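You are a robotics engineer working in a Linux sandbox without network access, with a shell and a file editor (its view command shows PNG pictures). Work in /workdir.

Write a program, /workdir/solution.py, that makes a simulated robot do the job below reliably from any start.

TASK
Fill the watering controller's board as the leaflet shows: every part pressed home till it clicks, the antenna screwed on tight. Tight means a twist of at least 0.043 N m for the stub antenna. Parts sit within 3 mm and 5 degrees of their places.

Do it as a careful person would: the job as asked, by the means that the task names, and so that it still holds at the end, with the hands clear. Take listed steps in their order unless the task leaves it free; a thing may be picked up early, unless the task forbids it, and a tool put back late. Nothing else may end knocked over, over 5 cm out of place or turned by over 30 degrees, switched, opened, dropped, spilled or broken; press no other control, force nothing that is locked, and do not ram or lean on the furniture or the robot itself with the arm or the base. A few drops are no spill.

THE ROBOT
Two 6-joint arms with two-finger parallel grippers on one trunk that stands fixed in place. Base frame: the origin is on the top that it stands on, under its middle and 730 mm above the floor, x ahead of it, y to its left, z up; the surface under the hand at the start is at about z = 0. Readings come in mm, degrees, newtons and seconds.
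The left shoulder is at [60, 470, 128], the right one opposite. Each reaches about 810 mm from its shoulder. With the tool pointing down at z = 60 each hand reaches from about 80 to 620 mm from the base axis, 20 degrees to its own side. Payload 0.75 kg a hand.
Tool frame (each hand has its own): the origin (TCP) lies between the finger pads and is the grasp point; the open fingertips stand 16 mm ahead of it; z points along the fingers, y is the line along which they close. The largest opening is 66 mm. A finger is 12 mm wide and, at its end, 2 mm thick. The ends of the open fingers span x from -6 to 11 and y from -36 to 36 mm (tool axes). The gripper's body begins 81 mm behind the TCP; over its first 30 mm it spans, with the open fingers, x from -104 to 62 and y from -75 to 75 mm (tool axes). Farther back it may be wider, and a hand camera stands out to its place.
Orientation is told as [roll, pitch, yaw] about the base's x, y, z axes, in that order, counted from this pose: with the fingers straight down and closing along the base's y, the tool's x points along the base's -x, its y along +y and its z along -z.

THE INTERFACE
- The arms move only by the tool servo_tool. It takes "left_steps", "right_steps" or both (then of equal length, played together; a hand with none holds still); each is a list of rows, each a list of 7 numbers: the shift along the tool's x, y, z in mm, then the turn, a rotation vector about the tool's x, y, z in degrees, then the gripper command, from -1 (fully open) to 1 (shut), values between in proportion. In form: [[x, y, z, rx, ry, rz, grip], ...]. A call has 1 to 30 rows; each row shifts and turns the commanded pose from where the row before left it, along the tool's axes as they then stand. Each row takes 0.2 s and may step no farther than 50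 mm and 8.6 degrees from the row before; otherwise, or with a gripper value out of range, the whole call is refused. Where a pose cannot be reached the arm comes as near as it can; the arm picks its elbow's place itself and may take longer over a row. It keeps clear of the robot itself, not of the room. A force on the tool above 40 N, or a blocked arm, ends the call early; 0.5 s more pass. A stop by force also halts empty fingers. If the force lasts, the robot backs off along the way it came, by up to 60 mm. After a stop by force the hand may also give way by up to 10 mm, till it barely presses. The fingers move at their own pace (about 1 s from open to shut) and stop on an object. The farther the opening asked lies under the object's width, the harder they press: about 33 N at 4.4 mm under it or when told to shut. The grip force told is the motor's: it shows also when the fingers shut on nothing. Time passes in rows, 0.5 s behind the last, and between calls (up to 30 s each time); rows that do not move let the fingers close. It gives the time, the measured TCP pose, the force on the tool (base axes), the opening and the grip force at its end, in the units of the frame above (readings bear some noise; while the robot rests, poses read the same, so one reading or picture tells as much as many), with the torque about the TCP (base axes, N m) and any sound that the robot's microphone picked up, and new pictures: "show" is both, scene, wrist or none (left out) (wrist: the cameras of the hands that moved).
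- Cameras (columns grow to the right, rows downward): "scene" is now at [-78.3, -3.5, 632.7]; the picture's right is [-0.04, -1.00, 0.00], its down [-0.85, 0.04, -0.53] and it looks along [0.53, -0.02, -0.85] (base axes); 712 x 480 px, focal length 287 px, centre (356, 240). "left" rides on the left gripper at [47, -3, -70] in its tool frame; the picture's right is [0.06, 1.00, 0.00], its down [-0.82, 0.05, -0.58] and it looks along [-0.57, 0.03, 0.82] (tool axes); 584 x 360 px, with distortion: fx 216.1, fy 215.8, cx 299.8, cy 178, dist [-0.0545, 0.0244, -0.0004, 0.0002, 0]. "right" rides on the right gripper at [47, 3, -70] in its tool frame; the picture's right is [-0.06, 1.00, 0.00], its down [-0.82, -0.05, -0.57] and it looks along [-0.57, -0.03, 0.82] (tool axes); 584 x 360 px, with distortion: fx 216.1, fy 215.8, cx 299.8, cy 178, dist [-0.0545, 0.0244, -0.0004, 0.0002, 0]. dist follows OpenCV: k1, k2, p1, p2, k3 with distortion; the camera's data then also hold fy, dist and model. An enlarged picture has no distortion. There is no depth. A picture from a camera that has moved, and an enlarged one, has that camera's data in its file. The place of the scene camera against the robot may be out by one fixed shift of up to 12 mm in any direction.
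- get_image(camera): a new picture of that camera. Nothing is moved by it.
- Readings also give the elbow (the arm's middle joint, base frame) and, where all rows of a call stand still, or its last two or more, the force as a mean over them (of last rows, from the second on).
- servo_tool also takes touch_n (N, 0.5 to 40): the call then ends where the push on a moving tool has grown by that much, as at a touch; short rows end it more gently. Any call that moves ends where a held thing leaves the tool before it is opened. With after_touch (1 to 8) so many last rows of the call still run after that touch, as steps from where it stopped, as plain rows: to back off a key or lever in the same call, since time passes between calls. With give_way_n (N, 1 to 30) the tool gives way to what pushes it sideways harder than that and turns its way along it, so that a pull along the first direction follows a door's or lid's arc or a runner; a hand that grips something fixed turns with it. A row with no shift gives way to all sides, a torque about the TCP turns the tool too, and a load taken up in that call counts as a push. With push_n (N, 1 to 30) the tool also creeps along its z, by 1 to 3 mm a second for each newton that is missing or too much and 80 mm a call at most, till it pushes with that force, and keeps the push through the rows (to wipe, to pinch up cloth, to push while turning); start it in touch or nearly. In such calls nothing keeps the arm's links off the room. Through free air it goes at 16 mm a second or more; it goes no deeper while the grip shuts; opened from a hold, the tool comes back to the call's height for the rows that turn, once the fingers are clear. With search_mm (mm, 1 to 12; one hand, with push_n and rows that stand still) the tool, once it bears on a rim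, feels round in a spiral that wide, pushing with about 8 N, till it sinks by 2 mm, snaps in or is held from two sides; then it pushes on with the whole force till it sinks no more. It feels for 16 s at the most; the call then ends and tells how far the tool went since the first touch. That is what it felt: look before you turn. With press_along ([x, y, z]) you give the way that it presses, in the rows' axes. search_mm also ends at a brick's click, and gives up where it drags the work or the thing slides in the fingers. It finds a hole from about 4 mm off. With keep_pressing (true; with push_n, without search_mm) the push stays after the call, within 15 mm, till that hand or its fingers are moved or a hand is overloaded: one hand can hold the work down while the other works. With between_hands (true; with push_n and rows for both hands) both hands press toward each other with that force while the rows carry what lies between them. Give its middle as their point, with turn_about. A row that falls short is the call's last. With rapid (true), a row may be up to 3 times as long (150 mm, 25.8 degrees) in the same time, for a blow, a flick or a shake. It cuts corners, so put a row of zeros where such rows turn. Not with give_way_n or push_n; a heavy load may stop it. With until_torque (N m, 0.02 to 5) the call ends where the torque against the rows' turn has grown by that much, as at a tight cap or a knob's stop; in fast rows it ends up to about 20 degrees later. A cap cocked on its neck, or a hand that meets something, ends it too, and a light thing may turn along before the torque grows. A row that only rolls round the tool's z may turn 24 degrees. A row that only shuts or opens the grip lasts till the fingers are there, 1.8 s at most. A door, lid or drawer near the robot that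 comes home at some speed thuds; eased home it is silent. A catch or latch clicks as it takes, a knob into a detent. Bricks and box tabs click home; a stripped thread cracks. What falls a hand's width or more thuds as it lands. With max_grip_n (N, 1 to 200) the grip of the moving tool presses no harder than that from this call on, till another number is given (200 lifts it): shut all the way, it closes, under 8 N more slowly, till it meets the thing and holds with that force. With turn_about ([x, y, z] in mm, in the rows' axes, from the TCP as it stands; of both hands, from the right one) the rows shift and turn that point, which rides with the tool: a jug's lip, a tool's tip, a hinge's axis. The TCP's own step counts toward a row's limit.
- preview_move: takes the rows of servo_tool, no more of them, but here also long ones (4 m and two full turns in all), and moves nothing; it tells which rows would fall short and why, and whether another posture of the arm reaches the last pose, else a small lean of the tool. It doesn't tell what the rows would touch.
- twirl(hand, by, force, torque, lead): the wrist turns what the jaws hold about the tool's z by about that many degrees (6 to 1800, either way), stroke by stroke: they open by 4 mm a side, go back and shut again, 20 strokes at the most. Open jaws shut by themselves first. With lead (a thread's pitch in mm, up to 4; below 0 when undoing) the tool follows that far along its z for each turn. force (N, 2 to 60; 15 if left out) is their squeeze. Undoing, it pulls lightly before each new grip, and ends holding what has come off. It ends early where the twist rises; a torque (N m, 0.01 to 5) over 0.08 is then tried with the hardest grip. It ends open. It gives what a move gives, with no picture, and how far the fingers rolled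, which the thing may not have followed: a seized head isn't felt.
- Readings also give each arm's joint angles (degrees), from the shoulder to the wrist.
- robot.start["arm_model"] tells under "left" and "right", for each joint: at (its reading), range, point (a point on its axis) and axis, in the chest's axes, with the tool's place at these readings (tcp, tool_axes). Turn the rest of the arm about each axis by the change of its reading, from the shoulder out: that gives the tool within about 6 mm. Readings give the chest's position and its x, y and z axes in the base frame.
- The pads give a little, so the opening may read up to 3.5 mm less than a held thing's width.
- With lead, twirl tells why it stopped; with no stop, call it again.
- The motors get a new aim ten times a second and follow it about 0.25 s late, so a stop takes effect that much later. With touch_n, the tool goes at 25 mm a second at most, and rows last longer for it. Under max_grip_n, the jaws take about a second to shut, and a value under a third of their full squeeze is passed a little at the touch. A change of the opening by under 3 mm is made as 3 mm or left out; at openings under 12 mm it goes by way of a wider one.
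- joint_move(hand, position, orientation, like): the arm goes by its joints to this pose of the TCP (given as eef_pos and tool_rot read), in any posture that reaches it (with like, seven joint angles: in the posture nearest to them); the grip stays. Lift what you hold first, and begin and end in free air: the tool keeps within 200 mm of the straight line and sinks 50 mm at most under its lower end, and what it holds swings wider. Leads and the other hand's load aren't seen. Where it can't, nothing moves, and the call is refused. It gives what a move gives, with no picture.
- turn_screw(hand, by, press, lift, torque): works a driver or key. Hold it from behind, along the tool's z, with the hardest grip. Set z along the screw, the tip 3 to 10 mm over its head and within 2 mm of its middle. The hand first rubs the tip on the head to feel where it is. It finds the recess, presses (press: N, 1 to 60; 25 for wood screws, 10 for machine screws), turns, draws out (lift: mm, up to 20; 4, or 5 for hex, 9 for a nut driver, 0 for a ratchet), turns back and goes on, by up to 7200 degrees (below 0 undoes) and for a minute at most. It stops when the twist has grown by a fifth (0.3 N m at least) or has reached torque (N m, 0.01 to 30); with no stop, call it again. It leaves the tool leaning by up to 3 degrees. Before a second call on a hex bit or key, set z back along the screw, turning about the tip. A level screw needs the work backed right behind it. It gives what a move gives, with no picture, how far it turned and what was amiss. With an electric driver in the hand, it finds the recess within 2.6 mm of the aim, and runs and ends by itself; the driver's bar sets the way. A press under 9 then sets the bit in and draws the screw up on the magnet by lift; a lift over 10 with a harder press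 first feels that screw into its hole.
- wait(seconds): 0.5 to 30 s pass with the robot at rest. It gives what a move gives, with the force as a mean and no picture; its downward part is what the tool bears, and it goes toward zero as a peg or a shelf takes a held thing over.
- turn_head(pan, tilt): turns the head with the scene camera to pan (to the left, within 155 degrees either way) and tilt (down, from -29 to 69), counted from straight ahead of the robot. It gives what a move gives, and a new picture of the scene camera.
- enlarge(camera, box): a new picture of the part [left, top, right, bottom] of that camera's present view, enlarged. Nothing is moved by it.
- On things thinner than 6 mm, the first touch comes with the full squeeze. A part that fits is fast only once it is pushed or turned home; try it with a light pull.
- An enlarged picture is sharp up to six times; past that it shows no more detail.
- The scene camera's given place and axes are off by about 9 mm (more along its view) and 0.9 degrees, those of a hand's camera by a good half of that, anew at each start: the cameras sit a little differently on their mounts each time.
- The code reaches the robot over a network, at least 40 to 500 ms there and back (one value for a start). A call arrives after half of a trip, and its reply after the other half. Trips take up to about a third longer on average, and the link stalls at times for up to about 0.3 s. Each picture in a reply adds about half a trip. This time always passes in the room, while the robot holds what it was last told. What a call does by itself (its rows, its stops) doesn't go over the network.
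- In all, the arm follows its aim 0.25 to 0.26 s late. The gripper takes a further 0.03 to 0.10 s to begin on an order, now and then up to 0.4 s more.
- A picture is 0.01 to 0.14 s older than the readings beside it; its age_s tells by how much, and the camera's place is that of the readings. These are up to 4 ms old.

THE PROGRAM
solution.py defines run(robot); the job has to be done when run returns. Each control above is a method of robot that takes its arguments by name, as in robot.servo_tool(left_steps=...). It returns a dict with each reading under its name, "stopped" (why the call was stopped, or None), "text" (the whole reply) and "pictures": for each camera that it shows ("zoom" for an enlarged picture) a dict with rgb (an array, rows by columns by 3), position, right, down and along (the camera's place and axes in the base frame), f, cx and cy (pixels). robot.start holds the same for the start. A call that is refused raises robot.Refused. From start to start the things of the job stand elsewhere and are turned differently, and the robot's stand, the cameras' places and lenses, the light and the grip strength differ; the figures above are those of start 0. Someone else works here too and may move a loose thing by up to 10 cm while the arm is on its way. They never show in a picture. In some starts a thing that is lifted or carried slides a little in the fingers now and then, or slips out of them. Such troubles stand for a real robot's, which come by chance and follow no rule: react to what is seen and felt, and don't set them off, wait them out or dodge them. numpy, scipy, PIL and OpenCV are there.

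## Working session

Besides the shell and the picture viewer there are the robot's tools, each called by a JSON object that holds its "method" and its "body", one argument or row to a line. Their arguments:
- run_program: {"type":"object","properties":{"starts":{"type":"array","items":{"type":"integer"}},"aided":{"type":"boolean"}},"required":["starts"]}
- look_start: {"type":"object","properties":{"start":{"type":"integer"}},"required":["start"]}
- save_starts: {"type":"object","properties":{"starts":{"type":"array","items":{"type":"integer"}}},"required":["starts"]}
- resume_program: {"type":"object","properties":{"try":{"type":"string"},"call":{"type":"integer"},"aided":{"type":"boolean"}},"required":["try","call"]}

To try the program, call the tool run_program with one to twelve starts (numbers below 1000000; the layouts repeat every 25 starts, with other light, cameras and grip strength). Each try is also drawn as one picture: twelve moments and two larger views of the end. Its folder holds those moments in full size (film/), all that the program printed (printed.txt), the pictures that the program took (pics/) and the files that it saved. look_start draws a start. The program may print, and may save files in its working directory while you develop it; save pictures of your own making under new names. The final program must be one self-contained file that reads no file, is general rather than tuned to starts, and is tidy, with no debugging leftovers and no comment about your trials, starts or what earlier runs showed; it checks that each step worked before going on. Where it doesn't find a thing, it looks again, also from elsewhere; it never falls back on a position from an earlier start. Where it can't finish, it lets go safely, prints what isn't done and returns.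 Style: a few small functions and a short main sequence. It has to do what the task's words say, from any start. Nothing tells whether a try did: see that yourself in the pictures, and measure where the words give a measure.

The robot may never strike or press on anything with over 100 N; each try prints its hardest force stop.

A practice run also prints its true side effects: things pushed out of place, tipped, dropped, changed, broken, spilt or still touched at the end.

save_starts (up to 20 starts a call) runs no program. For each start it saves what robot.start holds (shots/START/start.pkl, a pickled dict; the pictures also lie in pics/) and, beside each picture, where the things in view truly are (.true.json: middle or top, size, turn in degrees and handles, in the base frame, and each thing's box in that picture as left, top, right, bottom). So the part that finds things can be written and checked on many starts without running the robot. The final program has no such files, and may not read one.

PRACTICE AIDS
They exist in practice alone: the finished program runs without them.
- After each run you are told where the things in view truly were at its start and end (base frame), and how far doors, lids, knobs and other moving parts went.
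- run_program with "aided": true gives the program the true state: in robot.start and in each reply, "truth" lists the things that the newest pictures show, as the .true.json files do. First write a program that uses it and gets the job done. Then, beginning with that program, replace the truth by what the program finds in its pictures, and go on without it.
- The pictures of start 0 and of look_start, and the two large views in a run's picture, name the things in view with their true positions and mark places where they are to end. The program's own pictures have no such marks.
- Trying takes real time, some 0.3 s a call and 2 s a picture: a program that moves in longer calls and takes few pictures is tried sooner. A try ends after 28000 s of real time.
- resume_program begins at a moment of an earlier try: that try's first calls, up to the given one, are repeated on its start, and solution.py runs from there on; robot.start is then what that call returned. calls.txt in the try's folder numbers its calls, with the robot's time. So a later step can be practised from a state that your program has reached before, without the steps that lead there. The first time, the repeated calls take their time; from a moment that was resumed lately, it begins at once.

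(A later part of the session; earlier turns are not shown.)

```bash
cd /workdir; cat src/d_kine.py src/e_robot.py src/f_calibrate.py
```

```text
# ---------------------------------------------------------------- the arms' kinematics

SIDES = {'left': -1, 'right': 1}
DOWN = np.diag([-1.0, 1, -1])
UPPER_ARM, CRANK, FOREARM, HAND = 305.94, 11.31, 300.0, 199.8
LIMITS = np.array([[-175, -104, 2, -175, -105, -175], [175, 70, 178, 175, 126, 175]])


def shoulder(side):
    return np.array([60, -470 * side, 128.0])


def links(q, side):
    """The elbow, the wrist and the tool's pose at these joint angles."""
    swing = rot([0, 0, side * q[0]])
    elbow = shoulder(side) + swing @ rot([0, q[1] + CRANK, 0])[:, 2] * UPPER_ARM
    forearm = swing @ rot([0, q[1] + q[2], 0])
    wrist = elbow + FOREARM * forearm[:, 2]
    R = forearm @ rot([0, 0, side * q[3]]) @ rot([0, q[4], 0]) @ rot([0, 0, side * q[5]])
    return elbow, wrist, pose(wrist + HAND * R[:, 2], R)


def forward(q, side):
    return links(q, side)[2]


def inverse(T, side):
    """Joint angles for tool poses, elbow up and wrist bent down; NaN where out of reach."""
    R = T[..., :3, :3]
    x, y, z = np.moveaxis(T[..., :3, 3] - HAND * R[..., 2] - shoulder(side), -1, 0)
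    swing, span, slope = np.arctan2(y, x), np.sqrt(x * x + y * y + z * z), np.arctan2(np.hypot(x, y), z)
    with np.errstate(invalid='ignore'):
        upper = slope - np.arccos((UPPER_ARM ** 2 + span ** 2 - FOREARM ** 2) / (2 * UPPER_ARM * span))
        fore = slope + np.arccos((FOREARM ** 2 + span ** 2 - UPPER_ARM ** 2) / (2 * FOREARM * span))
    cs, ss, cf, sf = np.cos(swing), np.sin(swing), np.cos(fore), np.sin(fore)
    axes = np.stack([cs * cf, ss * cf, -sf, -ss, cs, 0 * cs, cs * sf, ss * sf, cf], -1)
    M = axes.reshape(R.shape) @ R
    crank = np.radians(CRANK)
    return np.degrees(np.stack([
        side * swing, upper - crank, fore - upper + crank, side * np.arctan2(M[..., 1, 2], M[..., 0, 2]),
        np.arccos(np.clip(M[..., 2, 2], -1, 1)), side * np.arctan2(M[..., 2, 1], -M[..., 2, 0])], -1))


def slack(q, side):
    """How far gravity bends each joint, and how far friction lets it trail its aim."""
    elbow, wrist, T = links(q, side)
    hand, origin = wrist + 90 * T[:3, 2], shoulder(side)
    hinge, roll = rot([0, 0, side * q[0]])[:, 1], unit(wrist - elbow)

    def lever(point, pivot, axis):
        return np.cross(point - pivot, -UP) @ axis / 1000

    upper = 0.9 * lever(elbow, origin, hinge) + 0.5 * lever(wrist, origin, hinge) + lever(hand, origin, hinge)
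    fore = 0.5 * lever(wrist, elbow, hinge) + lever(hand, elbow, hinge)
    sag = [0, 1.26 * upper, fore, 4.5 * side * lever(hand, wrist, roll),
           2.8 * lever(hand, wrist, unit(np.cross(roll, T[:3, 2]))), 0]
    return np.array(sag), np.array([0.135, 0.2 + 0.7 * abs(upper), 0.3, 0.12, 0.17, 0.11])


def yielding(q, side, point, force):
    """How far the joints' aims must lead for the tool to press with `force` at a point of its own."""
    here = apply(forward(q, side), point)
    levers = np.array([apply(forward(q + 0.01 * axis, side), point) - here for axis in np.eye(6)])
    return levers @ force / np.radians(0.01) / 1000 * [0.6, 0.2, 0.24, 1.8, 1.1, 4]


# ---------------------------------------------------------------- the gripper's shape

TIP = np.array([3.55, 0, 15.9])  # middle of the fingers' end edges


def finger(gap, way, *sections):
    return Solid([(x, way * (gap / 2 + y), z) for z, xs, ys in sections for x in xs for y in ys], 'dark')


def fingers(gap):
    end, back = (15.9, (-1.44, 8.55), (-0.08, 1.5)), (-42, (-23, 20), (5.9, 28))
    return [finger(gap, way, end, back) for way in (-1, 1)]


def finger_roots(gap):
    return [finger(gap, way, (-28, (-18, 18), (4, 22)), (-40, (-30, 30), (4, 28)), (-78, (-30, 30), (4, 30)))
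            for way in (-1, 1)]


HAND_BODY = [box(0, 0, 42, 152, -101, -76, 'dark'), box(51, 0, 26, 32, -95, -66, 'dark'),
             Solid([(x, y, z) for x, z in ((-30, -100), (-106, -98), (-116, -112), (-75, -140), (-30, -135))
                    for y in (-26, 26)], 'dark'),
             box(0, 0, 84, 84, -235, -85, 'dark', 25)]
FINGER_POINTS = edge_points(fingers(0.2), 5)
BODY_POINTS = edge_points(HAND_BODY[:3] + finger_roots(30), 18)
BODY_POINTS = np.vstack([BODY_POINTS, edge_points(HAND_BODY[3:], 40)])


# ---------------------------------------------------------------- the robot

class Trouble(Exception):
    """A step did not go as planned."""


class Failure(Exception):
    """The job cannot be finished."""


class Rig:
    """The link to the robot, with its newest readings."""

    def __init__(self, robot):
        self.robot, self.readings, self.sounds = robot, dict(robot.start), []
        self.lenses = dict(robot.start['pictures'])
        self.greys = {camera: bench_grey(picture['rgb']) for camera, picture in self.lenses.items()}

    def call(self, name, **arguments):
        try:
            reply = getattr(self.robot, name)(**arguments)
        except self.robot.Refused as refusal:
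            raise Trouble(f'{name} was refused: {refusal}')
        self.readings.update(reply)
        for heard in re.findall('heard:.*', reply['text']):
            self.sounds += re.findall('snap|click|pop|crack', heard)
        return reply

    @property
    def latched(self):
        """Whether the last sound since the list was cleared was that of a part going home."""
        return self.sounds[-1:] in (['snap'], ['click'])

    def zoom(self, camera, point, focal):
        """An enlarged view around a point in the camera's frame, with about that focal length."""
        lens = self.lenses[camera]
        size = np.array(lens['rgb'].shape[1::-1])
        half = size / 2 * min(lens['f'] / focal, 1)
        middle = np.clip([lens['cx'], lens['cy']] + lens['f'] * point[:2] / point[2], half, size - half)
        reply = self.call('enlarge', camera=camera, box=[*map(float, np.r_[middle - half, middle + half])])
        return View(reply['pictures']['zoom'], self.greys[camera])


class Arm:
    """One arm. Poses are true ones in the world; joint angles are as the motors read them."""
    LOW, HIGH = np.array([-30, -60, 25, -120, 15, -171]), np.array([150, 67, 153, 120, 121, 171])

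    def __init__(self, rig, hand):
        self.rig, self.hand, self.side = rig, hand, SIDES[hand]
        self.base, self.zero = np.eye(4), np.zeros(6)
        self.local = np.eye(4)  # correction from what the hand's camera saw where it now is
        self.mount = self.told_mount = inv(self.read_pose) @ camera_pose(rig.lenses[hand])
        self.aim, self.grip = self.q, -1.0  # what the joints and the fingers were last told
        self.trail, self.surplus = np.zeros(6), np.zeros(6)  # the side on which friction holds, and the lag beyond it
        self.in_step = self.parked = False
        self.part = self.held = None  # the part in the hand, and its pose there

    def reading(self, name):
        return self.rig.readings[f'{self.hand}_{name}']

    @property
    def read_pose(self):
        turn = Rotation.from_euler('xyz', self.reading('tool_rot'), degrees=True).as_matrix()
        return pose(self.reading('eef_pos'), turn @ DOWN)

    @property
    def q(self):
        q, coarse = inverse(self.read_pose, self.side), np.delete(self.reading('joint angles'), 2)
        return q if (abs(q - coarse) < 2).all() else coarse

    @property
    def tool(self):
        return self.tool_at(self.q)

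    @property
    def camera(self):
        return self.tool @ self.mount

    def tool_at(self, q):
        return self.local @ self.base @ forward(q + self.zero, self.side)

    def joints(self, T):
        return inverse(inv(self.local @ self.base) @ T, self.side) - self.zero

    def strain(self, T):
        """How near poses come to the joints' limits or to a stretched arm; infinite beyond."""
        q = self.joints(T)
        room = np.nan_to_num(np.minimum(q - self.LOW, self.HIGH - q), nan=-1).min(-1)
        return np.where(room > 0, 3 * np.exp(-abs(room) / 9), np.inf)

    def look(self, point, focal):
        return self.rig.zoom(self.hand, apply(inv(self.camera), point), focal)

    def own_fingers(self):
        """The fingers in the camera's frame."""
        gap = self.reading('finger_gap')
        return moved(fingers(gap + 1) + finger_roots(gap), inv(self.mount))

    def aim_for(self, q):
        """What the joints must be told so as to stand at these angles, for all their sag and friction."""
        sag, band = slack(q, self.side)
        return q - sag + band * self.trail + self.surplus

    def command(self, name, **arguments):
        """Call a move. After a stop, or a row that fell short, the aim is no longer known well."""
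        reply, self.parked = self.rig.call(name, **arguments), False
        if reply['stopped'] or 'out of reach' in reply['text']:
            self.aim, self.in_step = self.q, False
            raise Trouble(reply['stopped'] or 'the arm fell short')

    def jump(self, q):
        """Go by the joints, through free air."""
        self.trail, self.surplus = np.sign(q - self.q), np.zeros(6)
        aim = self.aim_for(q)
        T = forward(aim, self.side)
        angles = Rotation.from_matrix(T[:3, :3] @ DOWN).as_euler('xyz', degrees=True)
        self.command('joint_move', hand=self.hand, position=T[:3, 3].tolist(), orientation=angles.tolist(),
                     like=np.insert(aim, 2, 0).tolist())
        self.aim, self.in_step = aim, True

    def servo(self, steps, **options):
        """Play steps of the tool (shift and turn) with the present grip."""
        rows = [[*map(float, step), self.grip] for step in steps]
        for first in range(0, len(rows), 30):
            self.command('servo_tool', **{f'{self.hand}_steps': rows[first:first + 30]}, **options)

    def lead(self, aims, **options):
        """Tell the joints each of these aims in turn."""
        poses = [forward(aim, self.side) for aim in (self.aim, *aims)]
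        self.servo([step for a, b in zip(poses, poses[1:]) for step in steps_between(a, b)] + [np.zeros(6)], **options)
        self.aim = aims[-1]

    def follow(self, path, **options):
        """Lead the joints along a path. Part of the lag that they show now will last for a short way."""
        q, aims = self.q, []
        self.surplus = 0.7 * (self.aim - self.aim_for(q) + self.surplus)
        for target in path:
            self.trail = np.clip(self.trail + (target - q) / 0.03, -1, 1)
            self.surplus = self.surplus * np.exp(-(np.abs(target - q).max() / 3) ** 2)
            aims.append(self.aim_for(target))
            q = target
        self.lead(aims, **options)
        self.in_step &= abs(self.q - q).max() < 4

    def push(self, *forces):
        """Have the foot of the held part press with each of these forces in turn."""
        self.lead([self.aim_for(self.q) + yielding(self.q, self.side, self.held[:3, 3], force) for force in forces])

    def relax(self):
        """Take the load off whatever the hand touches."""
        self.trail, self.surplus = np.zeros(6), np.zeros(6)
        self.lead([self.aim_for(self.q)])

    def glide(self, T, pace=20):
        """Go the straight way to a pose, `pace` mm in each row."""
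        start = self.tool
        count = int(max(apart(start, T) / (pace, 6))) + 1
        path = self.joints(np.array([nudged(start, offset(T, start) * k / count) for k in range(1, count + 1)]))
        if not ((path > self.LOW - 6) & (path < self.HIGH + 3)).all():
            raise Trouble('the way leads out of reach')
        self.follow(path)

    def raised(self, q, terrain):
        """The posture lifted from the shoulder till the hand and its load are well over everything."""
        points, floor = np.vstack([BODY_POINTS, finger_points(self.reading('finger_gap'))]), 80
        if self.part:
            points, floor = np.vstack([points, apply(self.held, self.part.kind.corners)]), 58
        for _ in range(4):
            T = self.tool_at(q)
            rise = max(15 - terrain.clearance(apply(T, points), 24), floor - apply(T, points)[:, 2].min(), 0)
            q = q - np.eye(6)[1] * np.degrees(min(rise, 60) / norm(T[:2, 3] - shoulder(self.side)[:2]))
        return q

    def travel(self, end, terrain):
        """Go up, across, and down to another posture."""
        def leg(a, b, pace):
            count = int(max(*apart(self.tool_at(a), self.tool_at(b)) / (pace, 7.5), abs(b - a).max() / 7.5)) + 1
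            return list(np.linspace(a, b, count + 1)[1:])

        high = self.raised(self.q, terrain), self.raised(end, terrain)
        if not self.in_step:
            self.follow(leg(self.q, high[0], 25))
            self.jump(self.raised(high[0] - np.eye(6)[1] * 4, terrain))
        across = [self.raised(q, terrain) for q in leg(*high, 38)]
        self.follow(leg(self.q, high[0], 25) + across + leg(high[1], end, 20))

    def miss(self, T):
        """How far the fingertips are from where this pose has them."""
        return apply(self.tool, TIP) - apply(T, TIP)

    def set_gap(self, gap):
        self.grip = float(np.clip(1 - gap / 33, -1, 1))
        self.servo([np.zeros(6)])


def steps_between(A, B):
    """Equal steps from one pose to another, each short enough for one row."""
    length, angle = apart(A, B)
    count = int(max(length / 48, angle / 8.4)) + 1
    poses = [nudged(A, offset(B, A) * k / count) for k in range(count + 1)]
    return [offset(inv(a) @ b, np.eye(4)) for a, b in zip(poses, poses[1:])]


# ---------------------------------------------------------------- calibration

BOARD_BULK = [s for s in BOARD if s.colour not in ('line', 'any')]
# Views of the board for one arm: place aimed at on its own side, distance, turn and lean of the hand.
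SIGHTS = [((40, 0), 200, 0, (0, 0)), ((60, 20), 110, 0, (0, 10)), ((80, -30), 100, -80, (-25, 0)),
          ((20, 30), 100, 10, (20, -25)), ((90, 40), 100, 80, (25, 15)), ((60, -40), 100, 165, (0, -20)),
          ((90, 0), 90, 120, (-10, 30))]


def parking(arm):
    return inverse(pose((250, -520 * arm.side, 330), DOWN), arm.side)


def on_level(camera, rays, height):
    """Where rays of a camera meet a level plane."""
    rays = rays @ camera[:3, :3].T
    return camera[:3, 3] + rays * (height - camera[2, 3]) / np.minimum(rays[..., 2:], -0.05)


def level(T):
    """The board's pose with the tilt and the height that it must have."""
    return pose((*T[:2, 3], BOARD_TOP), turn_onto(T[:3, 2], UP) @ T[:3, :3])


def board_guesses(view, camera):
    """Poses of the board that suit the large green patches in the picture."""
    green = np.uint8((likeness(view.tones, 'board') > 0.5) & (norm(view.tones[..., :2], axis=2) > 0.25))
    green = cv2.morphologyEx(cv2.morphologyEx(green, cv2.MORPH_OPEN, np.ones((3, 3))), cv2.MORPH_CLOSE, np.ones((5, 5)))
    for outline in cv2.findContours(green, cv2.RETR_EXTERNAL, cv2.CHAIN_APPROX_SIMPLE)[0]:
        ground = on_level(camera, view.rays(outline[:, 0]), BOARD_TOP)
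        middle, size, angle = cv2.minAreaRect(np.float32(ground[:, :2]))
        if 200 < max(size) < 350 and 130 < min(size) < 260:
            angle += 90 * (size[1] > size[0])
            yield from (pose((*middle, BOARD_TOP), rot([0, 0, angle + half])) for half in (0, 180))


def search_board(view, guess, hiding, radius, seated=()):
    """Fit the board where the guess may be out by `radius` mm and some degrees."""
    ray = view.rays(view.size / 2)
    centre = ray * (guess[:3, 3] @ guess[:3, 2]) / (ray @ guess[:3, 2])
    span = 0.5 * centre[2] * view.size[1] / view.f + 30
    patch = Patch(view, centre, span + radius, span / 60)
    patch.hide(hiding)
    near = [s for s in [*BOARD_BULK, *seated]
            if norm(apply(guess, s.middle) - centre) + s.radius < span * 1.3 or span > 130]
    tries = [patch.best_place(near, pose(turn=rot(ray * turn)) @ guess) for turn in (-6, -3, 0, 3, 6)] if near else []
    return fit(view, [*BOARD, *seated], max(tries, key=lambda t: t[0], default=(0, guess))[1], 20, doubt(20, 20), hiding)


def see_fingers(arm):
    """The fit of the open fingers in the hand's own picture, if it is a good one."""
    view = arm.look(apply(arm.tool, (0, 0, 5)), 420)
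    found = fit(view, fingers(arm.reading('finger_gap')), inv(arm.mount), 40, doubt(5, 1))
    note('fingers', found.score)  #D
    return [found] if found.score > 0.7 else []


def sight_poses(arm, board):
    """The places of SIGHTS with the hand's pose for each, leaning outward as far as its reach needs."""
    for (u, v), distance, turn, lean in SIGHTS:
        target = apply(board, (arm.side * u, v, 0))
        outward = unit(np.cross(target - shoulder(arm.side), UP))
        for extra in (0, 10, 20, 30, 40):
            R = rot(outward * extra) @ rot([-arm.side * lean[0], lean[1], 0]) @ rot([0, 0, -arm.side * turn]) @ DOWN
            T = pose(target - R[:, 2] * distance, R)
            if arm.strain(T) < 2:
                yield target, T
                break


def calibrate(arm, board):
    """Learn the joints' zero errors and the camera's true place from views of board and fingers."""
    sights, tips = [], []

    def adopt(x):
        arm.base, arm.zero, arm.mount = pose(x[:3]), x[3:9], arm.told_mount @ nudged(np.eye(4), x[9:])
        return x

    def whitened(T, found, floor):
        spread = found.spread + np.diag(np.repeat(np.square(floor), 3))
        return np.linalg.solve(np.linalg.cholesky(spread), offset(T, found.pose))

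    def misses(x):
        adopt(x)
        return np.concatenate(
            [x / [15, 15, 3, 1, 0.4, 0.4, 2, 2, 2, 4, 4, 4, 0.7, 0.7, 0.7]]
            + [whitened(inv(arm.tool_at(q) @ arm.mount) @ board, found, (0.4, 0.12)) for q, found in sights]
            + [whitened(inv(arm.mount), found, (0.1, 0.1)) for found in tips])

    x = adopt(np.zeros(15))
    for target, T in sight_poses(arm, board):
        arm.jump(arm.joints(T))
        if not tips:
            tips = see_fingers(arm)
            x = adopt(least_squares(misses, x).x)
        view = arm.look(target, 260 if T[2, 3] > 170 else 380)
        found = search_board(view, inv(arm.camera) @ board, arm.own_fingers(), 50 if len(sights) < 3 else 20)
        note('sight', found.score)  #D
        if found.score > 0.55:
            sights.append((arm.q, found))
        x = adopt(least_squares(misses, x, loss='soft_l1').x)
    note('calibrated', arm.hand, x, np.sqrt(np.mean(misses(x)[15:] ** 2)) if sights else 0)  #D
    return len(tips) > 0 and len(sights) >= 4
```

```bash
cd /workdir; cat src/g_search.py src/h_plan.py src/i_bench.py
```

```text
# ---------------------------------------------------------------- finding the parts

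@dataclass(eq=False)
class Part:
    name: str
    pose: np.ndarray
    lifted: bool = False
    attempt: tuple = None  # the arm and the grip last chosen for it
    failures: list = field(default_factory=list)  # the attempts that went wrong

    @property
    def kind(self):
        return KINDS[self.name]

    @property
    def middle(self):
        return apply(self.pose, self.kind.middle)

    @property
    def solids(self):
        return moved(self.kind.solids, self.pose)

    def failures_with(self, arm, grip):
        """How often this arm has failed with a grip much like this one."""
        return sum(a is arm and (g.pose * grip.pose)[:3, :3].sum() > 2.8 for a, g in filter(None, self.failures))

    def covers(self, point, margin):
        return min(s.distance(point) for s in self.solids) < margin


def find_mat(view, camera, board):
    """The mat's pose, sought all round its usual place under the board."""
    usual = inv(camera) @ pose((*apply(board, (0, 40, 0))[:2], MAT_TOP), board[:3, :3])
    guesses = [usual]
    for radius in (450, 500, 560):
        guess = Patch(view, usual[:3, 3], radius, 4).best_place(MAT, usual)[1]
        guesses.append(inv(camera) @ pose(on_level(camera, unit(guess[:3, 3]), MAT_TOP), board[:3, :3]))
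    fits = [fit(view, MAT, guess, 16, doubt(30, 5, camera[2, :3], 0.5, 0.1)) for guess in guesses]
    return camera @ max(fits, key=lambda f: f.score).pose


def lying_poses(kind, steady=0):
    """A kind's resting poses under every turn about the vertical: upright, or at least so steady."""
    return [pose(turn=rot([0, 0, turn])) @ rest for rest, margin in kind.rests if margin > steady or rest[2, 2] > 0.99
            for turn in range(0, 1 if kind.round and abs(rest[2, 2]) > 0.9 else 360, 15)]


def usual_poses(kind):
    """Upright, but for the plain blocks, which lie on any side."""
    return lying_poses(kind, 90 * (len(kind.sockets) > 1))


def any_poses(kind, step=20):
    """A kind's poses under every turn, each just touching the ground."""
    count = np.arange(int(41000 / step ** 2)) + 0.5
    z, around = 1 - 2 * count / len(count), 2.39996 * count * (not kind.round)
    ups = np.c_[np.sqrt(1 - z * z) * np.cos(around), np.sqrt(1 - z * z) * np.sin(around), z][::1 + 7 * kind.round]
    turns = [rot([0, 0, turn]) @ turn_onto(up, UP) for up in ups for turn in range(0, 360, step)]
    return [pose(-(kind.corners @ R[2]).min() * UP, R) for R in turns]


def search(view, camera, kind, point, ground, poses, radius, hiding=(), beside=(), keep=5):
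    """The best fit among poses of a kind near a point; its `merit` ranks it against others."""
    sight = unit(apply(inv(camera), point))
    patch = Patch(view, apply(inv(camera), point), kind.radius + radius, 1.2)
    patch.hide(hiding)
    tries = []
    for T in poses:
        middle = apply(T, kind.middle)
        T = inv(camera) @ shifted(T, on_level(camera, sight, ground + middle[2]) - middle)
        score, T = patch.best_place(kind.solids, T)
        place = apply(T, kind.middle)
        tries.append((score, shifted(T, place * (ground + middle[2] - camera[2, 3]) / (camera[2, :3] @ place) - place)))
    chosen, fits = [], []
    for score, T in sorted(tries, key=lambda t: -t[0]):
        if score > 110 and len(chosen) < keep and all(apart(T, other)[1] > 25 for other in chosen):
            chosen.append(T)
    reach = int(4 * view.f / apply(inv(camera), point)[2]) + 2
    for T in chosen:
        for height, tilt in ((1, 1.5), (3, 15)):
            prior = doubt(10, 15, camera[2, :3], height, tilt)
            found = fit(view, kind.solids, T, reach, prior, [*hiding, *beside], 0.3 * reach + 1)
            found.merit = found.score * patch.score(kind.solids, found.pose) * (1 if tilt < 5 else 0.88)
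            fits.append(found)
    return max(fits, key=lambda f: f.merit, default=Fit(tries[0][1]))


def spots(view, camera, mat, board, feet):
    """Places on the work area where something stands out from the bench, each with how much."""
    small = cv2.resize(view.rgb, None, fx=1 / 8, fy=1 / 8, interpolation=cv2.INTER_AREA)
    plain = cv2.medianBlur(np.uint8(np.clip(small * 120, 0, 255)), 19) / 120
    contrast = norm((view.tones[..., :3] - tones(cv2.resize(plain, tuple(view.size)))) * [1, 1, 0.6], axis=2)
    contrast += np.hypot(*edge_directions(view.tones[..., :3], 0.15)) * 0.5 + np.clip(0.15 * (view.rough - 2), 0, 0.3)
    pixels = np.dstack(np.meshgrid(*map(np.arange, view.size)))
    points = on_level(camera, view.rays(pixels), MAT_TOP + 5)
    on_mat, on_board = apply(inv(mat), points), apply(inv(board), points)
    free = (on_mat[..., 1] < 270) & (abs(on_mat[..., 0]) < 520) & (points[..., 0] > -50)
    free &= (points[..., 0] > 65) | (abs(points[..., 1]) > 80)
    free &= (abs(on_board[..., 0]) > 146) | (abs(on_board[..., 1] - 3) > 108)
    free = np.uint8(free & np.all([norm((points - foot)[..., :2], axis=2) > 120 for foot in feet], axis=0))
    front = apply(inv(camera) @ mat, [(u, -160, -MAT_TOP / 2) for u in (-400, 400)])
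    cv2.line(free, *view.pixels(front).astype(int), 0, 11)
    mass = cv2.GaussianBlur(np.minimum(contrast, 0.6) * np.float32(free), (0, 0), 9)
    while True:
        _, most, _, (column, row) = cv2.minMaxLoc(mass)
        if most < 0.16:
            return
        yield most, points[row, column]
        cv2.circle(mass, (column, row), 27, 0, -1)


def best_view(views, camera, point):
    return min(views, key=lambda v: (abs(v.pixels(apply(inv(camera), point)) / v.size - 0.5)).max())


def drop_to_rest(part, way, terrain):
    """How far a part must slide along a way to just touch the ground."""
    skin = apply(part.pose, part.kind.skin)
    return next((by for by in np.arange(40, -40, -0.25) if terrain.clearance(skin + by * way, 0) >= 0), 0)


def identify(views, camera, terrain, places, wanted, known, seated, poses_of, least):
    """Parts of the wanted kinds at these places, the most telling fits first."""
    found, wanted, known = [], list(wanted), known + seated
    hiding = moved([s for part in seated for s in part.solids], inv(camera))
    for names in ({n for n in wanted if KINDS[n].colour in HUES}, {n for n in wanted if KINDS[n].colour not in HUES}):
        candidates, poses = [], {name: poses_of(KINDS[name]) for name in names}
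        for point in places:
            sure = [part for seen, part in candidates if seen.score > 0.77]
            if any(part.covers(point, 6) for part in known + found + sure):
                continue
            view = best_view(views, camera, point).around(apply(inv(camera), point), 75)
            near = Patch(view, apply(inv(camera), point), 22).tones
            for name in sorted(names - {part.name for part in sure if wanted.count(part.name) == 1}):
                if likeness(near, KINDS[name].colour).sum() < 60:
                    continue
                seen = search(view, camera, KINDS[name], point, terrain.ground(point), poses[name], 20, hiding, keep=3)
                part = Part(name, camera @ seen.pose)
                sight = unit(part.middle - camera[:3, 3])
                candidates.append((seen, Part(name, shifted(part.pose, sight * drop_to_rest(part, sight, terrain)))))
        for seen, part in sorted(candidates, key=lambda c: -c[0].merit):
            clash = any(other.covers(part.middle, 12 if other.name == 'holder' else 4) or part.covers(other.middle, 4)
                        for other in known + found)
            if part.name in wanted and min(seen.score, seen.merit / 300) > least and not clash:
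                wanted.remove(part.name)
                found.append(part)
                note('found', part.name, part.middle, tilt_of(part.pose), seen.score, seen.merit)  #D
    return found


# ---------------------------------------------------------------- planning grips

SLACK = 13.0  # how much wider than a part the fingers open
STANDOFF = 38.0  # from how far the hand looks at a part before it takes it


ARM_FOOT = [prism([rot([0, 0, turn + 22.5])[:2, 0] * 114 for turn in range(0, 360, 45)], 0, 18, 'dark'),
            disc(0, 0, 196, 0, 79, 'dark'), disc(0, 0, 140, 0, 132, 'dark')]
HEAD_POST = [disc(0, 0, 110, 0, 25, 'dark'), disc(-10, 0, 80, 0, 700, 'dark')]


class Terrain:
    """The height of everything on the bench.

    What stands behind the mat counts as a steep slope, with a bay for each part that lies there.
    """
    CELL, CORNER, SIZE = 2.0, np.array([-200, -750]), (550, 750)

    def __init__(self, mat, solids, strays=()):
        self.places = np.dstack(np.meshgrid(*map(np.arange, self.SIZE), indexing='ij')) * self.CELL + self.CORNER
        heights = np.zeros(self.SIZE, np.float32)
        for s in sorted(moved(MAT, mat) + solids, key=lambda s: s.corners[:, 2].max()):
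            outline = cv2.convexHull(np.int32(self.cells(s.corners)[:, ::-1]))
            cv2.fillConvexPoly(heights, outline, float(s.corners[:, 2].max()))
        self.mat = mat
        bays = [norm(self.places - point[:2], axis=2) - 30 for point in strays if self.behind(point) > 0]
        slope = 1.6 * np.min([self.behind(self.places), *bays], axis=0)
        self.heights = np.maximum(heights, np.float32(np.minimum(slope, 260)))
        self.widened = {by: cv2.dilate(self.heights, cv2.getStructuringElement(cv2.MORPH_ELLIPSE, (by + 1, by + 1)))
                        for by in (2, 10, 24)}
        self.widened[0] = cv2.erode(heights, np.ones((3, 3)))

    def behind(self, points):
        """How far points lie behind the mat's back edge."""
        return (points[..., :2] - self.mat[:2, 3]) @ self.mat[:2, 1] - 160

    def ground(self, point):
        return point[2] - self.clearance(point[None], 0)

    def cells(self, points):
        return np.clip(np.round((points[..., :2] - self.CORNER) / self.CELL).astype(int), 0, np.array(self.SIZE) - 1)

    def clearance(self, points, by):
        """The least height of each set of points over whatever lies within `by` mm of them."""
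        cells = self.cells(points)
        return (points[..., 2] - self.widened[by][cells[..., 0], cells[..., 1]]).min(-1)

    def free_spot(self, near):
        """The middle of a level, empty patch close to a place."""
        flat = cv2.morphologyEx(self.heights, cv2.MORPH_GRADIENT, np.ones((3, 3))) < 0.5
        room = cv2.distanceTransform(np.uint8(flat), cv2.DIST_L2, 5) * self.CELL
        worth = np.minimum(room, 45) + 0.3 * np.minimum(room, 90) - 0.2 * norm(self.places - near[:2], axis=2)
        best = np.unravel_index(np.where((self.heights < MAT_TOP + 1) & (self.places[..., 0] > 90), worth, -999).argmax(),
                                self.SIZE)
        return np.r_[self.places[best], self.heights[best]]


def finger_points(width):
    """Points on the fingers, both shut on that width and opened for it."""
    return np.vstack([FINGER_POINTS + [0, gap / 2, 0] * np.sign(FINGER_POINTS[:, 1:2] + 1e-6)
                      for gap in (width, width + SLACK)])


@dataclass(eq=False)
class Grip:
    pose: np.ndarray  # of the tool in the part's frame
    width: float
    cost: float
    firm: bool  # good for pressing the part home


@functools.cache
def grips(name):
    """All ways to take a part by two opposite faces with the fingers clear of the rest of it."""
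    kind, found = KINDS[name], []
    for solid in kind.holds:
        lengthwise = not any(solid is s for s in kind.solids)
        axis = np.linspace(solid.middle - 12 * UP, solid.middle + 12 * UP, 25)
        others = [s for s in kind.solids if s.marked and not kind.round
                  and (s.distance(axis).min() > 0 if lengthwise else s is not solid)]
        frames = [rot([0, 0, turn]) for turn in range(0, 360, 30 if kind.round else 90)]
        for frame, lean in itertools.product([rot([90, 0, 0]), rot([-90, 0, 0])] if lengthwise else frames,
                                             range(-180, 180, 10)):
            R = frame @ rot([0, lean, 0]) @ DOWN
            width = np.ptp(solid.corners @ R[:, 1])
            firm = solid is kind.handle and abs(lean) <= kind.upright
            clear = []
            for depth in (4, 2.5, 1.2, 0, -1.2, -2.5) if width < 66 - SLACK else ():
                G = pose(solid.middle + depth * R[:, 2] - R @ TIP, R)
                room = min([s.distance(apply(G, finger_points(width))).min() for s in others], default=9)
                if room > 1.4:
                    cost = 0.2 * abs(3 - depth) + 2 * np.exp(-room) + (solid is not kind.handle)
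                    clear.append(Grip(G, width, cost, firm))
            found += clear[:5]
    return found


def grip_costs(arms, terrain, name, P):
    """For each arm and grip, how awkward it is with the part at this pose; infinite if it won't do."""
    options = grips(name)
    costs = np.full((len(arms), len(options)), np.inf)
    T = P @ np.array([grip.pose for grip in options])
    rows = np.flatnonzero(T[:, 2, 2] < -0.45)
    T = T[rows]
    back, lifted = T @ pose(-STANDOFF * UP), pose(STANDOFF * UP) @ T
    strain = np.array([np.max([arm.strain(way) for way in (T, back, lifted)], axis=0) for arm in arms])
    for row, tool, effort in zip(rows, T, strain.T):
        if np.isfinite(effort).any():
            costs[:, row] = effort + hand_cost(terrain, tool, options[row].width)
    return costs


def headroom(terrain, T, width, margin=10):
    """How far the hand's body, with a margin round it, and its fingers are over whatever lies under them."""
    return terrain.clearance(apply(T, BODY_POINTS), margin), terrain.clearance(apply(T, finger_points(width)), 2)


def hand_cost(terrain, T, width):
    """Grows with the hand's lean and its nearness to other things; infinite where it would bump."""
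    body, tips = headroom(terrain, T, width)
    return np.inf if body < 3 or tips < -1 else 3 * (1 + T[2, 2]) + 4.5 * np.exp(-tips) + 3.5 * np.exp(-body / 6)


@dataclass
class Move:
    arm: Arm
    grip: Grip
    target: np.ndarray
    final: bool


def resting_places(terrain, part):
    """Poses in which a part could be put down for a new grip, each with the risk that it tips."""
    anchors = [part.middle, (150, 0), (300, 260), (300, -260)]
    spots = {tuple(terrain.free_spot(np.array(anchor, float))) for anchor in anchors}
    for spot, (rest, margin), turn in itertools.product(sorted(spots), part.kind.rests, range(0, 360, 30)):
        if margin > 7:
            T = pose(turn=rot([0, 0, turn])) @ rest
            yield shifted(T, spot - apply(T, part.kind.middle) * [1, 1, 0]), 30 / margin


class Planner:
    """Ways of one part to any of its goals, by way of the bench if one grip won't do."""

    def __init__(self, arms, terrain, part, goals):
        self.arms, self.terrain, self.part, self.goals = arms, terrain, part, list(goals)
        self.options = grips(part.name)
        self.holding = np.array([[2 * grip.cost + 4 * part.failures_with(arm, grip) for grip in self.options]
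                                 for arm in arms])
        self.seating = np.array([2 * self.costs(goal) for goal in goals])
        self.seating[..., [not grip.firm for grip in self.options]] = np.inf

    def costs(self, P):
        return grip_costs(self.arms, self.terrain, self.part.name, P)

    def places(self):
        """Poses on the bench, with what it takes to put the part there and the risk of that."""
        places, risks = zip(*resting_places(self.terrain, self.part))
        return list(places), np.array([self.costs(place) for place in places]), np.array(risks) + 5

    def onward(self):
        """For each goal or place, arm and grip: the cost from having the part in that grip to the end."""
        _, placing, risks = self.places
        onward = self.seating
        for _ in range(3):
            lying = (placing + onward.min(0) + self.holding).min((1, 2)) + risks
            onward = np.concatenate([self.seating, placing + lying[:, None, None]])
        return onward

    def first_move(self, begun, loyalty):
        """The first move of the best way, if there is any. An attempt that has been begun is favoured."""
        taking = self.costs(self.part.pose) + self.holding
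        taking -= [[loyalty * ((arm, grip) == begun) for grip in self.options] for arm in self.arms]
        targets, total = self.goals, taking + self.seating
        if total.min() > 12 - loyalty and np.isfinite(taking.min()):
            targets, total = self.goals + self.places[0], taking + self.onward()
        if not np.isfinite(total.min()):
            return None
        target, a, n = np.unravel_index(total.argmin(), total.shape)
        note('plan', self.arms[a].hand, n, self.options[n].width, 'lean', 180 - tilt_of(self.part.pose @ self.options[n].pose), 180 - tilt_of(targets[target] @ self.options[n].pose), 'to', targets[target][:3, 3], tilt_of(targets[target]), 'cost', total.min())  #D
        return Move(self.arms[a], self.options[n], targets[target], target < len(self.goals))


# ---------------------------------------------------------------- the bench

class Bench:
    """What is known of the board and of the things around it."""

    def __init__(self, rig):
        self.rig, self.arms = rig, [Arm(rig, hand) for hand in SIDES]
        self.camera = self.board = self.mat = self.holder = self.fell_at = None
        self.loose, self.seated, self.mistaken = [], [], []

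    @property
    def fixtures(self):
        return moved(HOLDER, self.holder.pose) if self.holder else []

    @property
    def feet(self):
        return [apply(arm.base, shoulder(arm.side)) * [1, 1, 0] for arm in self.arms]

    @property
    def fitted(self):
        """The solids of the seated parts, in the board's frame."""
        return [s for part in self.seated for s in part.solids]

    def terrain(self, without=None, parts=True):
        board = [s for s in BOARD if s.colour != 'line'] + self.fitted
        others = [s for part in self.loose if part is not without and parts for s in part.solids]
        robot = [s for arm, foot in zip(self.arms, self.feet)
                 for s in moved(HEAD_POST, arm.base) + moved(ARM_FOOT, pose(foot))]
        return Terrain(self.mat, moved(board, self.board) + self.fixtures + robot + others,
                       [part.middle for part in self.loose])

    def park(self, keep=None):
        for arm in self.arms:
            if arm is not keep and not arm.parked:
                arm.local = np.eye(4)
                if self.mat is None:
                    arm.jump(parking(arm))
                else:
                    arm.travel(parking(arm), self.terrain())
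                arm.parked = True

    def see_board(self):
        """Find the board from the head. The first time, this also settles where that camera is."""
        self.park()
        picture = self.rig.call('get_image', camera='scene')['pictures']['scene']
        whole = View(picture, self.rig.greys['scene'])
        camera = camera_pose(picture) if self.camera is None else self.camera
        guesses = [*board_guesses(whole, camera), *[self.board] * (self.board is not None)]
        if not guesses:
            raise Trouble('the board is not in view')
        view = self.rig.zoom('scene', apply(inv(camera), guesses[0][:3, 3]), 1150)
        found = max((search_board(view, inv(camera) @ guess, [], 25, self.fitted) for guess in guesses),
                    key=lambda f: f.score)
        note('board', found.score, (camera @ found.pose)[:3, 3])  #D
        if found.score < 0.45:
            raise Trouble('the board is not clear to see')
        self.board = level(camera @ found.pose)
        if self.camera is None:
            self.camera = self.board @ inv(found.pose)
            self.mat = find_mat(whole, self.camera, self.board)

    def set_up(self):
        """Find the board and calibrate both arms on it, anew where it has been moved meanwhile."""
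        self.park()
        self.rig.call('turn_head', pan=0, tilt=58)
        self.see_board()
        for arm in self.arms:
            for _ in range(4):
                board = self.board
                good = calibrate(arm, board)
                self.see_board()
                if good and (apart(board, self.board) < (1.5, 0.7)).all():
                    break
            else:
                raise Trouble(f'the {arm.hand} arm could not be calibrated')

    @property
    def missing(self):
        """The kinds of the parts that are neither seated nor known to lie somewhere."""
        names = [name for name, kind in KINDS.items() for _ in kind.seats]
        for part in self.loose + self.seated:
            names.remove(part.name)
        return names

    @property
    def known(self):
        """The loose things whose place is known, and what has wrongly been taken for a part."""
        return self.loose + self.mistaken + [self.holder] * bool(self.holder)

    def gather(self, views, camera, places, poses_of, least):
        """Look for the missing parts at these places in the views."""
        wanted = self.missing + ['holder'] * (not self.holder)
        wanted = [name for name in wanted if name != 'antenna' or self.holder]
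        ground, seated = self.terrain(parts=False), [Part(part.name, self.board @ part.pose) for part in self.seated]
        for part in identify(views, camera, ground, places, wanted, self.known, seated, poses_of, least):
            if part.name == 'holder':
                self.holder, part = part, Part('antenna', part.pose @ IN_HOLDER)
            self.loose.append(part)

    def forget(self, part):
        """Give up a part's place; for an antenna that has not been touched, its holder's too."""
        self.loose.remove(part)
        if part.name == 'antenna' and not part.lifted:
            self.holder = None

    def lying(self, name):
        return [part for part in self.loose if part.name == name]

    def overlook(self):
        """Views of the whole bench from the head, and the places in them where something stands out."""
        self.see_board()
        views = [self.rig.zoom('scene', apply(inv(self.camera), (x, y, 15)), 1100)
                 for x in (60, 250, 450) for y in (310, 0, -310)]
        places = [spot for view in views for spot in spots(view, self.camera, self.mat, self.board, self.feet)
                  if best_view(views, self.camera, spot[1]) is view]
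        return views, [point for _, point in sorted(places, key=lambda spot: -spot[0])]

    def survey(self, name=None):
        """Bring the map up to date, ever more thoroughly till a part of that kind is on it.

        Tells the places where something stands out.
        """
        views, places = self.overlook()
        for part in [part for part in self.loose if all(part is not arm.part for arm in self.arms)]:
            if not any(part.covers(point, 15) for point in places):
                note('gone', part.name, part.middle)  #D
                self.forget(part)
        behind = [point for point in places if apply(inv(self.mat), point)[1] > 170]
        places = [point for point in places if apply(inv(self.mat), point)[1] <= 170]
        if self.fell_at is not None:
            on_board = apply(self.board, [(u, v, 8) for u in range(-150, 151, 30) for v in range(-120, 121, 30)])
            places += [point for point in on_board if norm((point - self.fell_at)[:2]) < 110]
            places.sort(key=lambda point: norm(point - self.fell_at))
        self.gather(views, self.camera, places, usual_poses, 0.77)
        for where, poses_of, least in ((places, lying_poses, 0.52), (behind, lying_poses, 0.56),
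                                       (places, any_poses, 0.52), (places, lying_poses, 0.43)):
            self.gather(views, self.camera, where, poses_of, least)
            if name is None or self.lying(name):
                break
        return places
```

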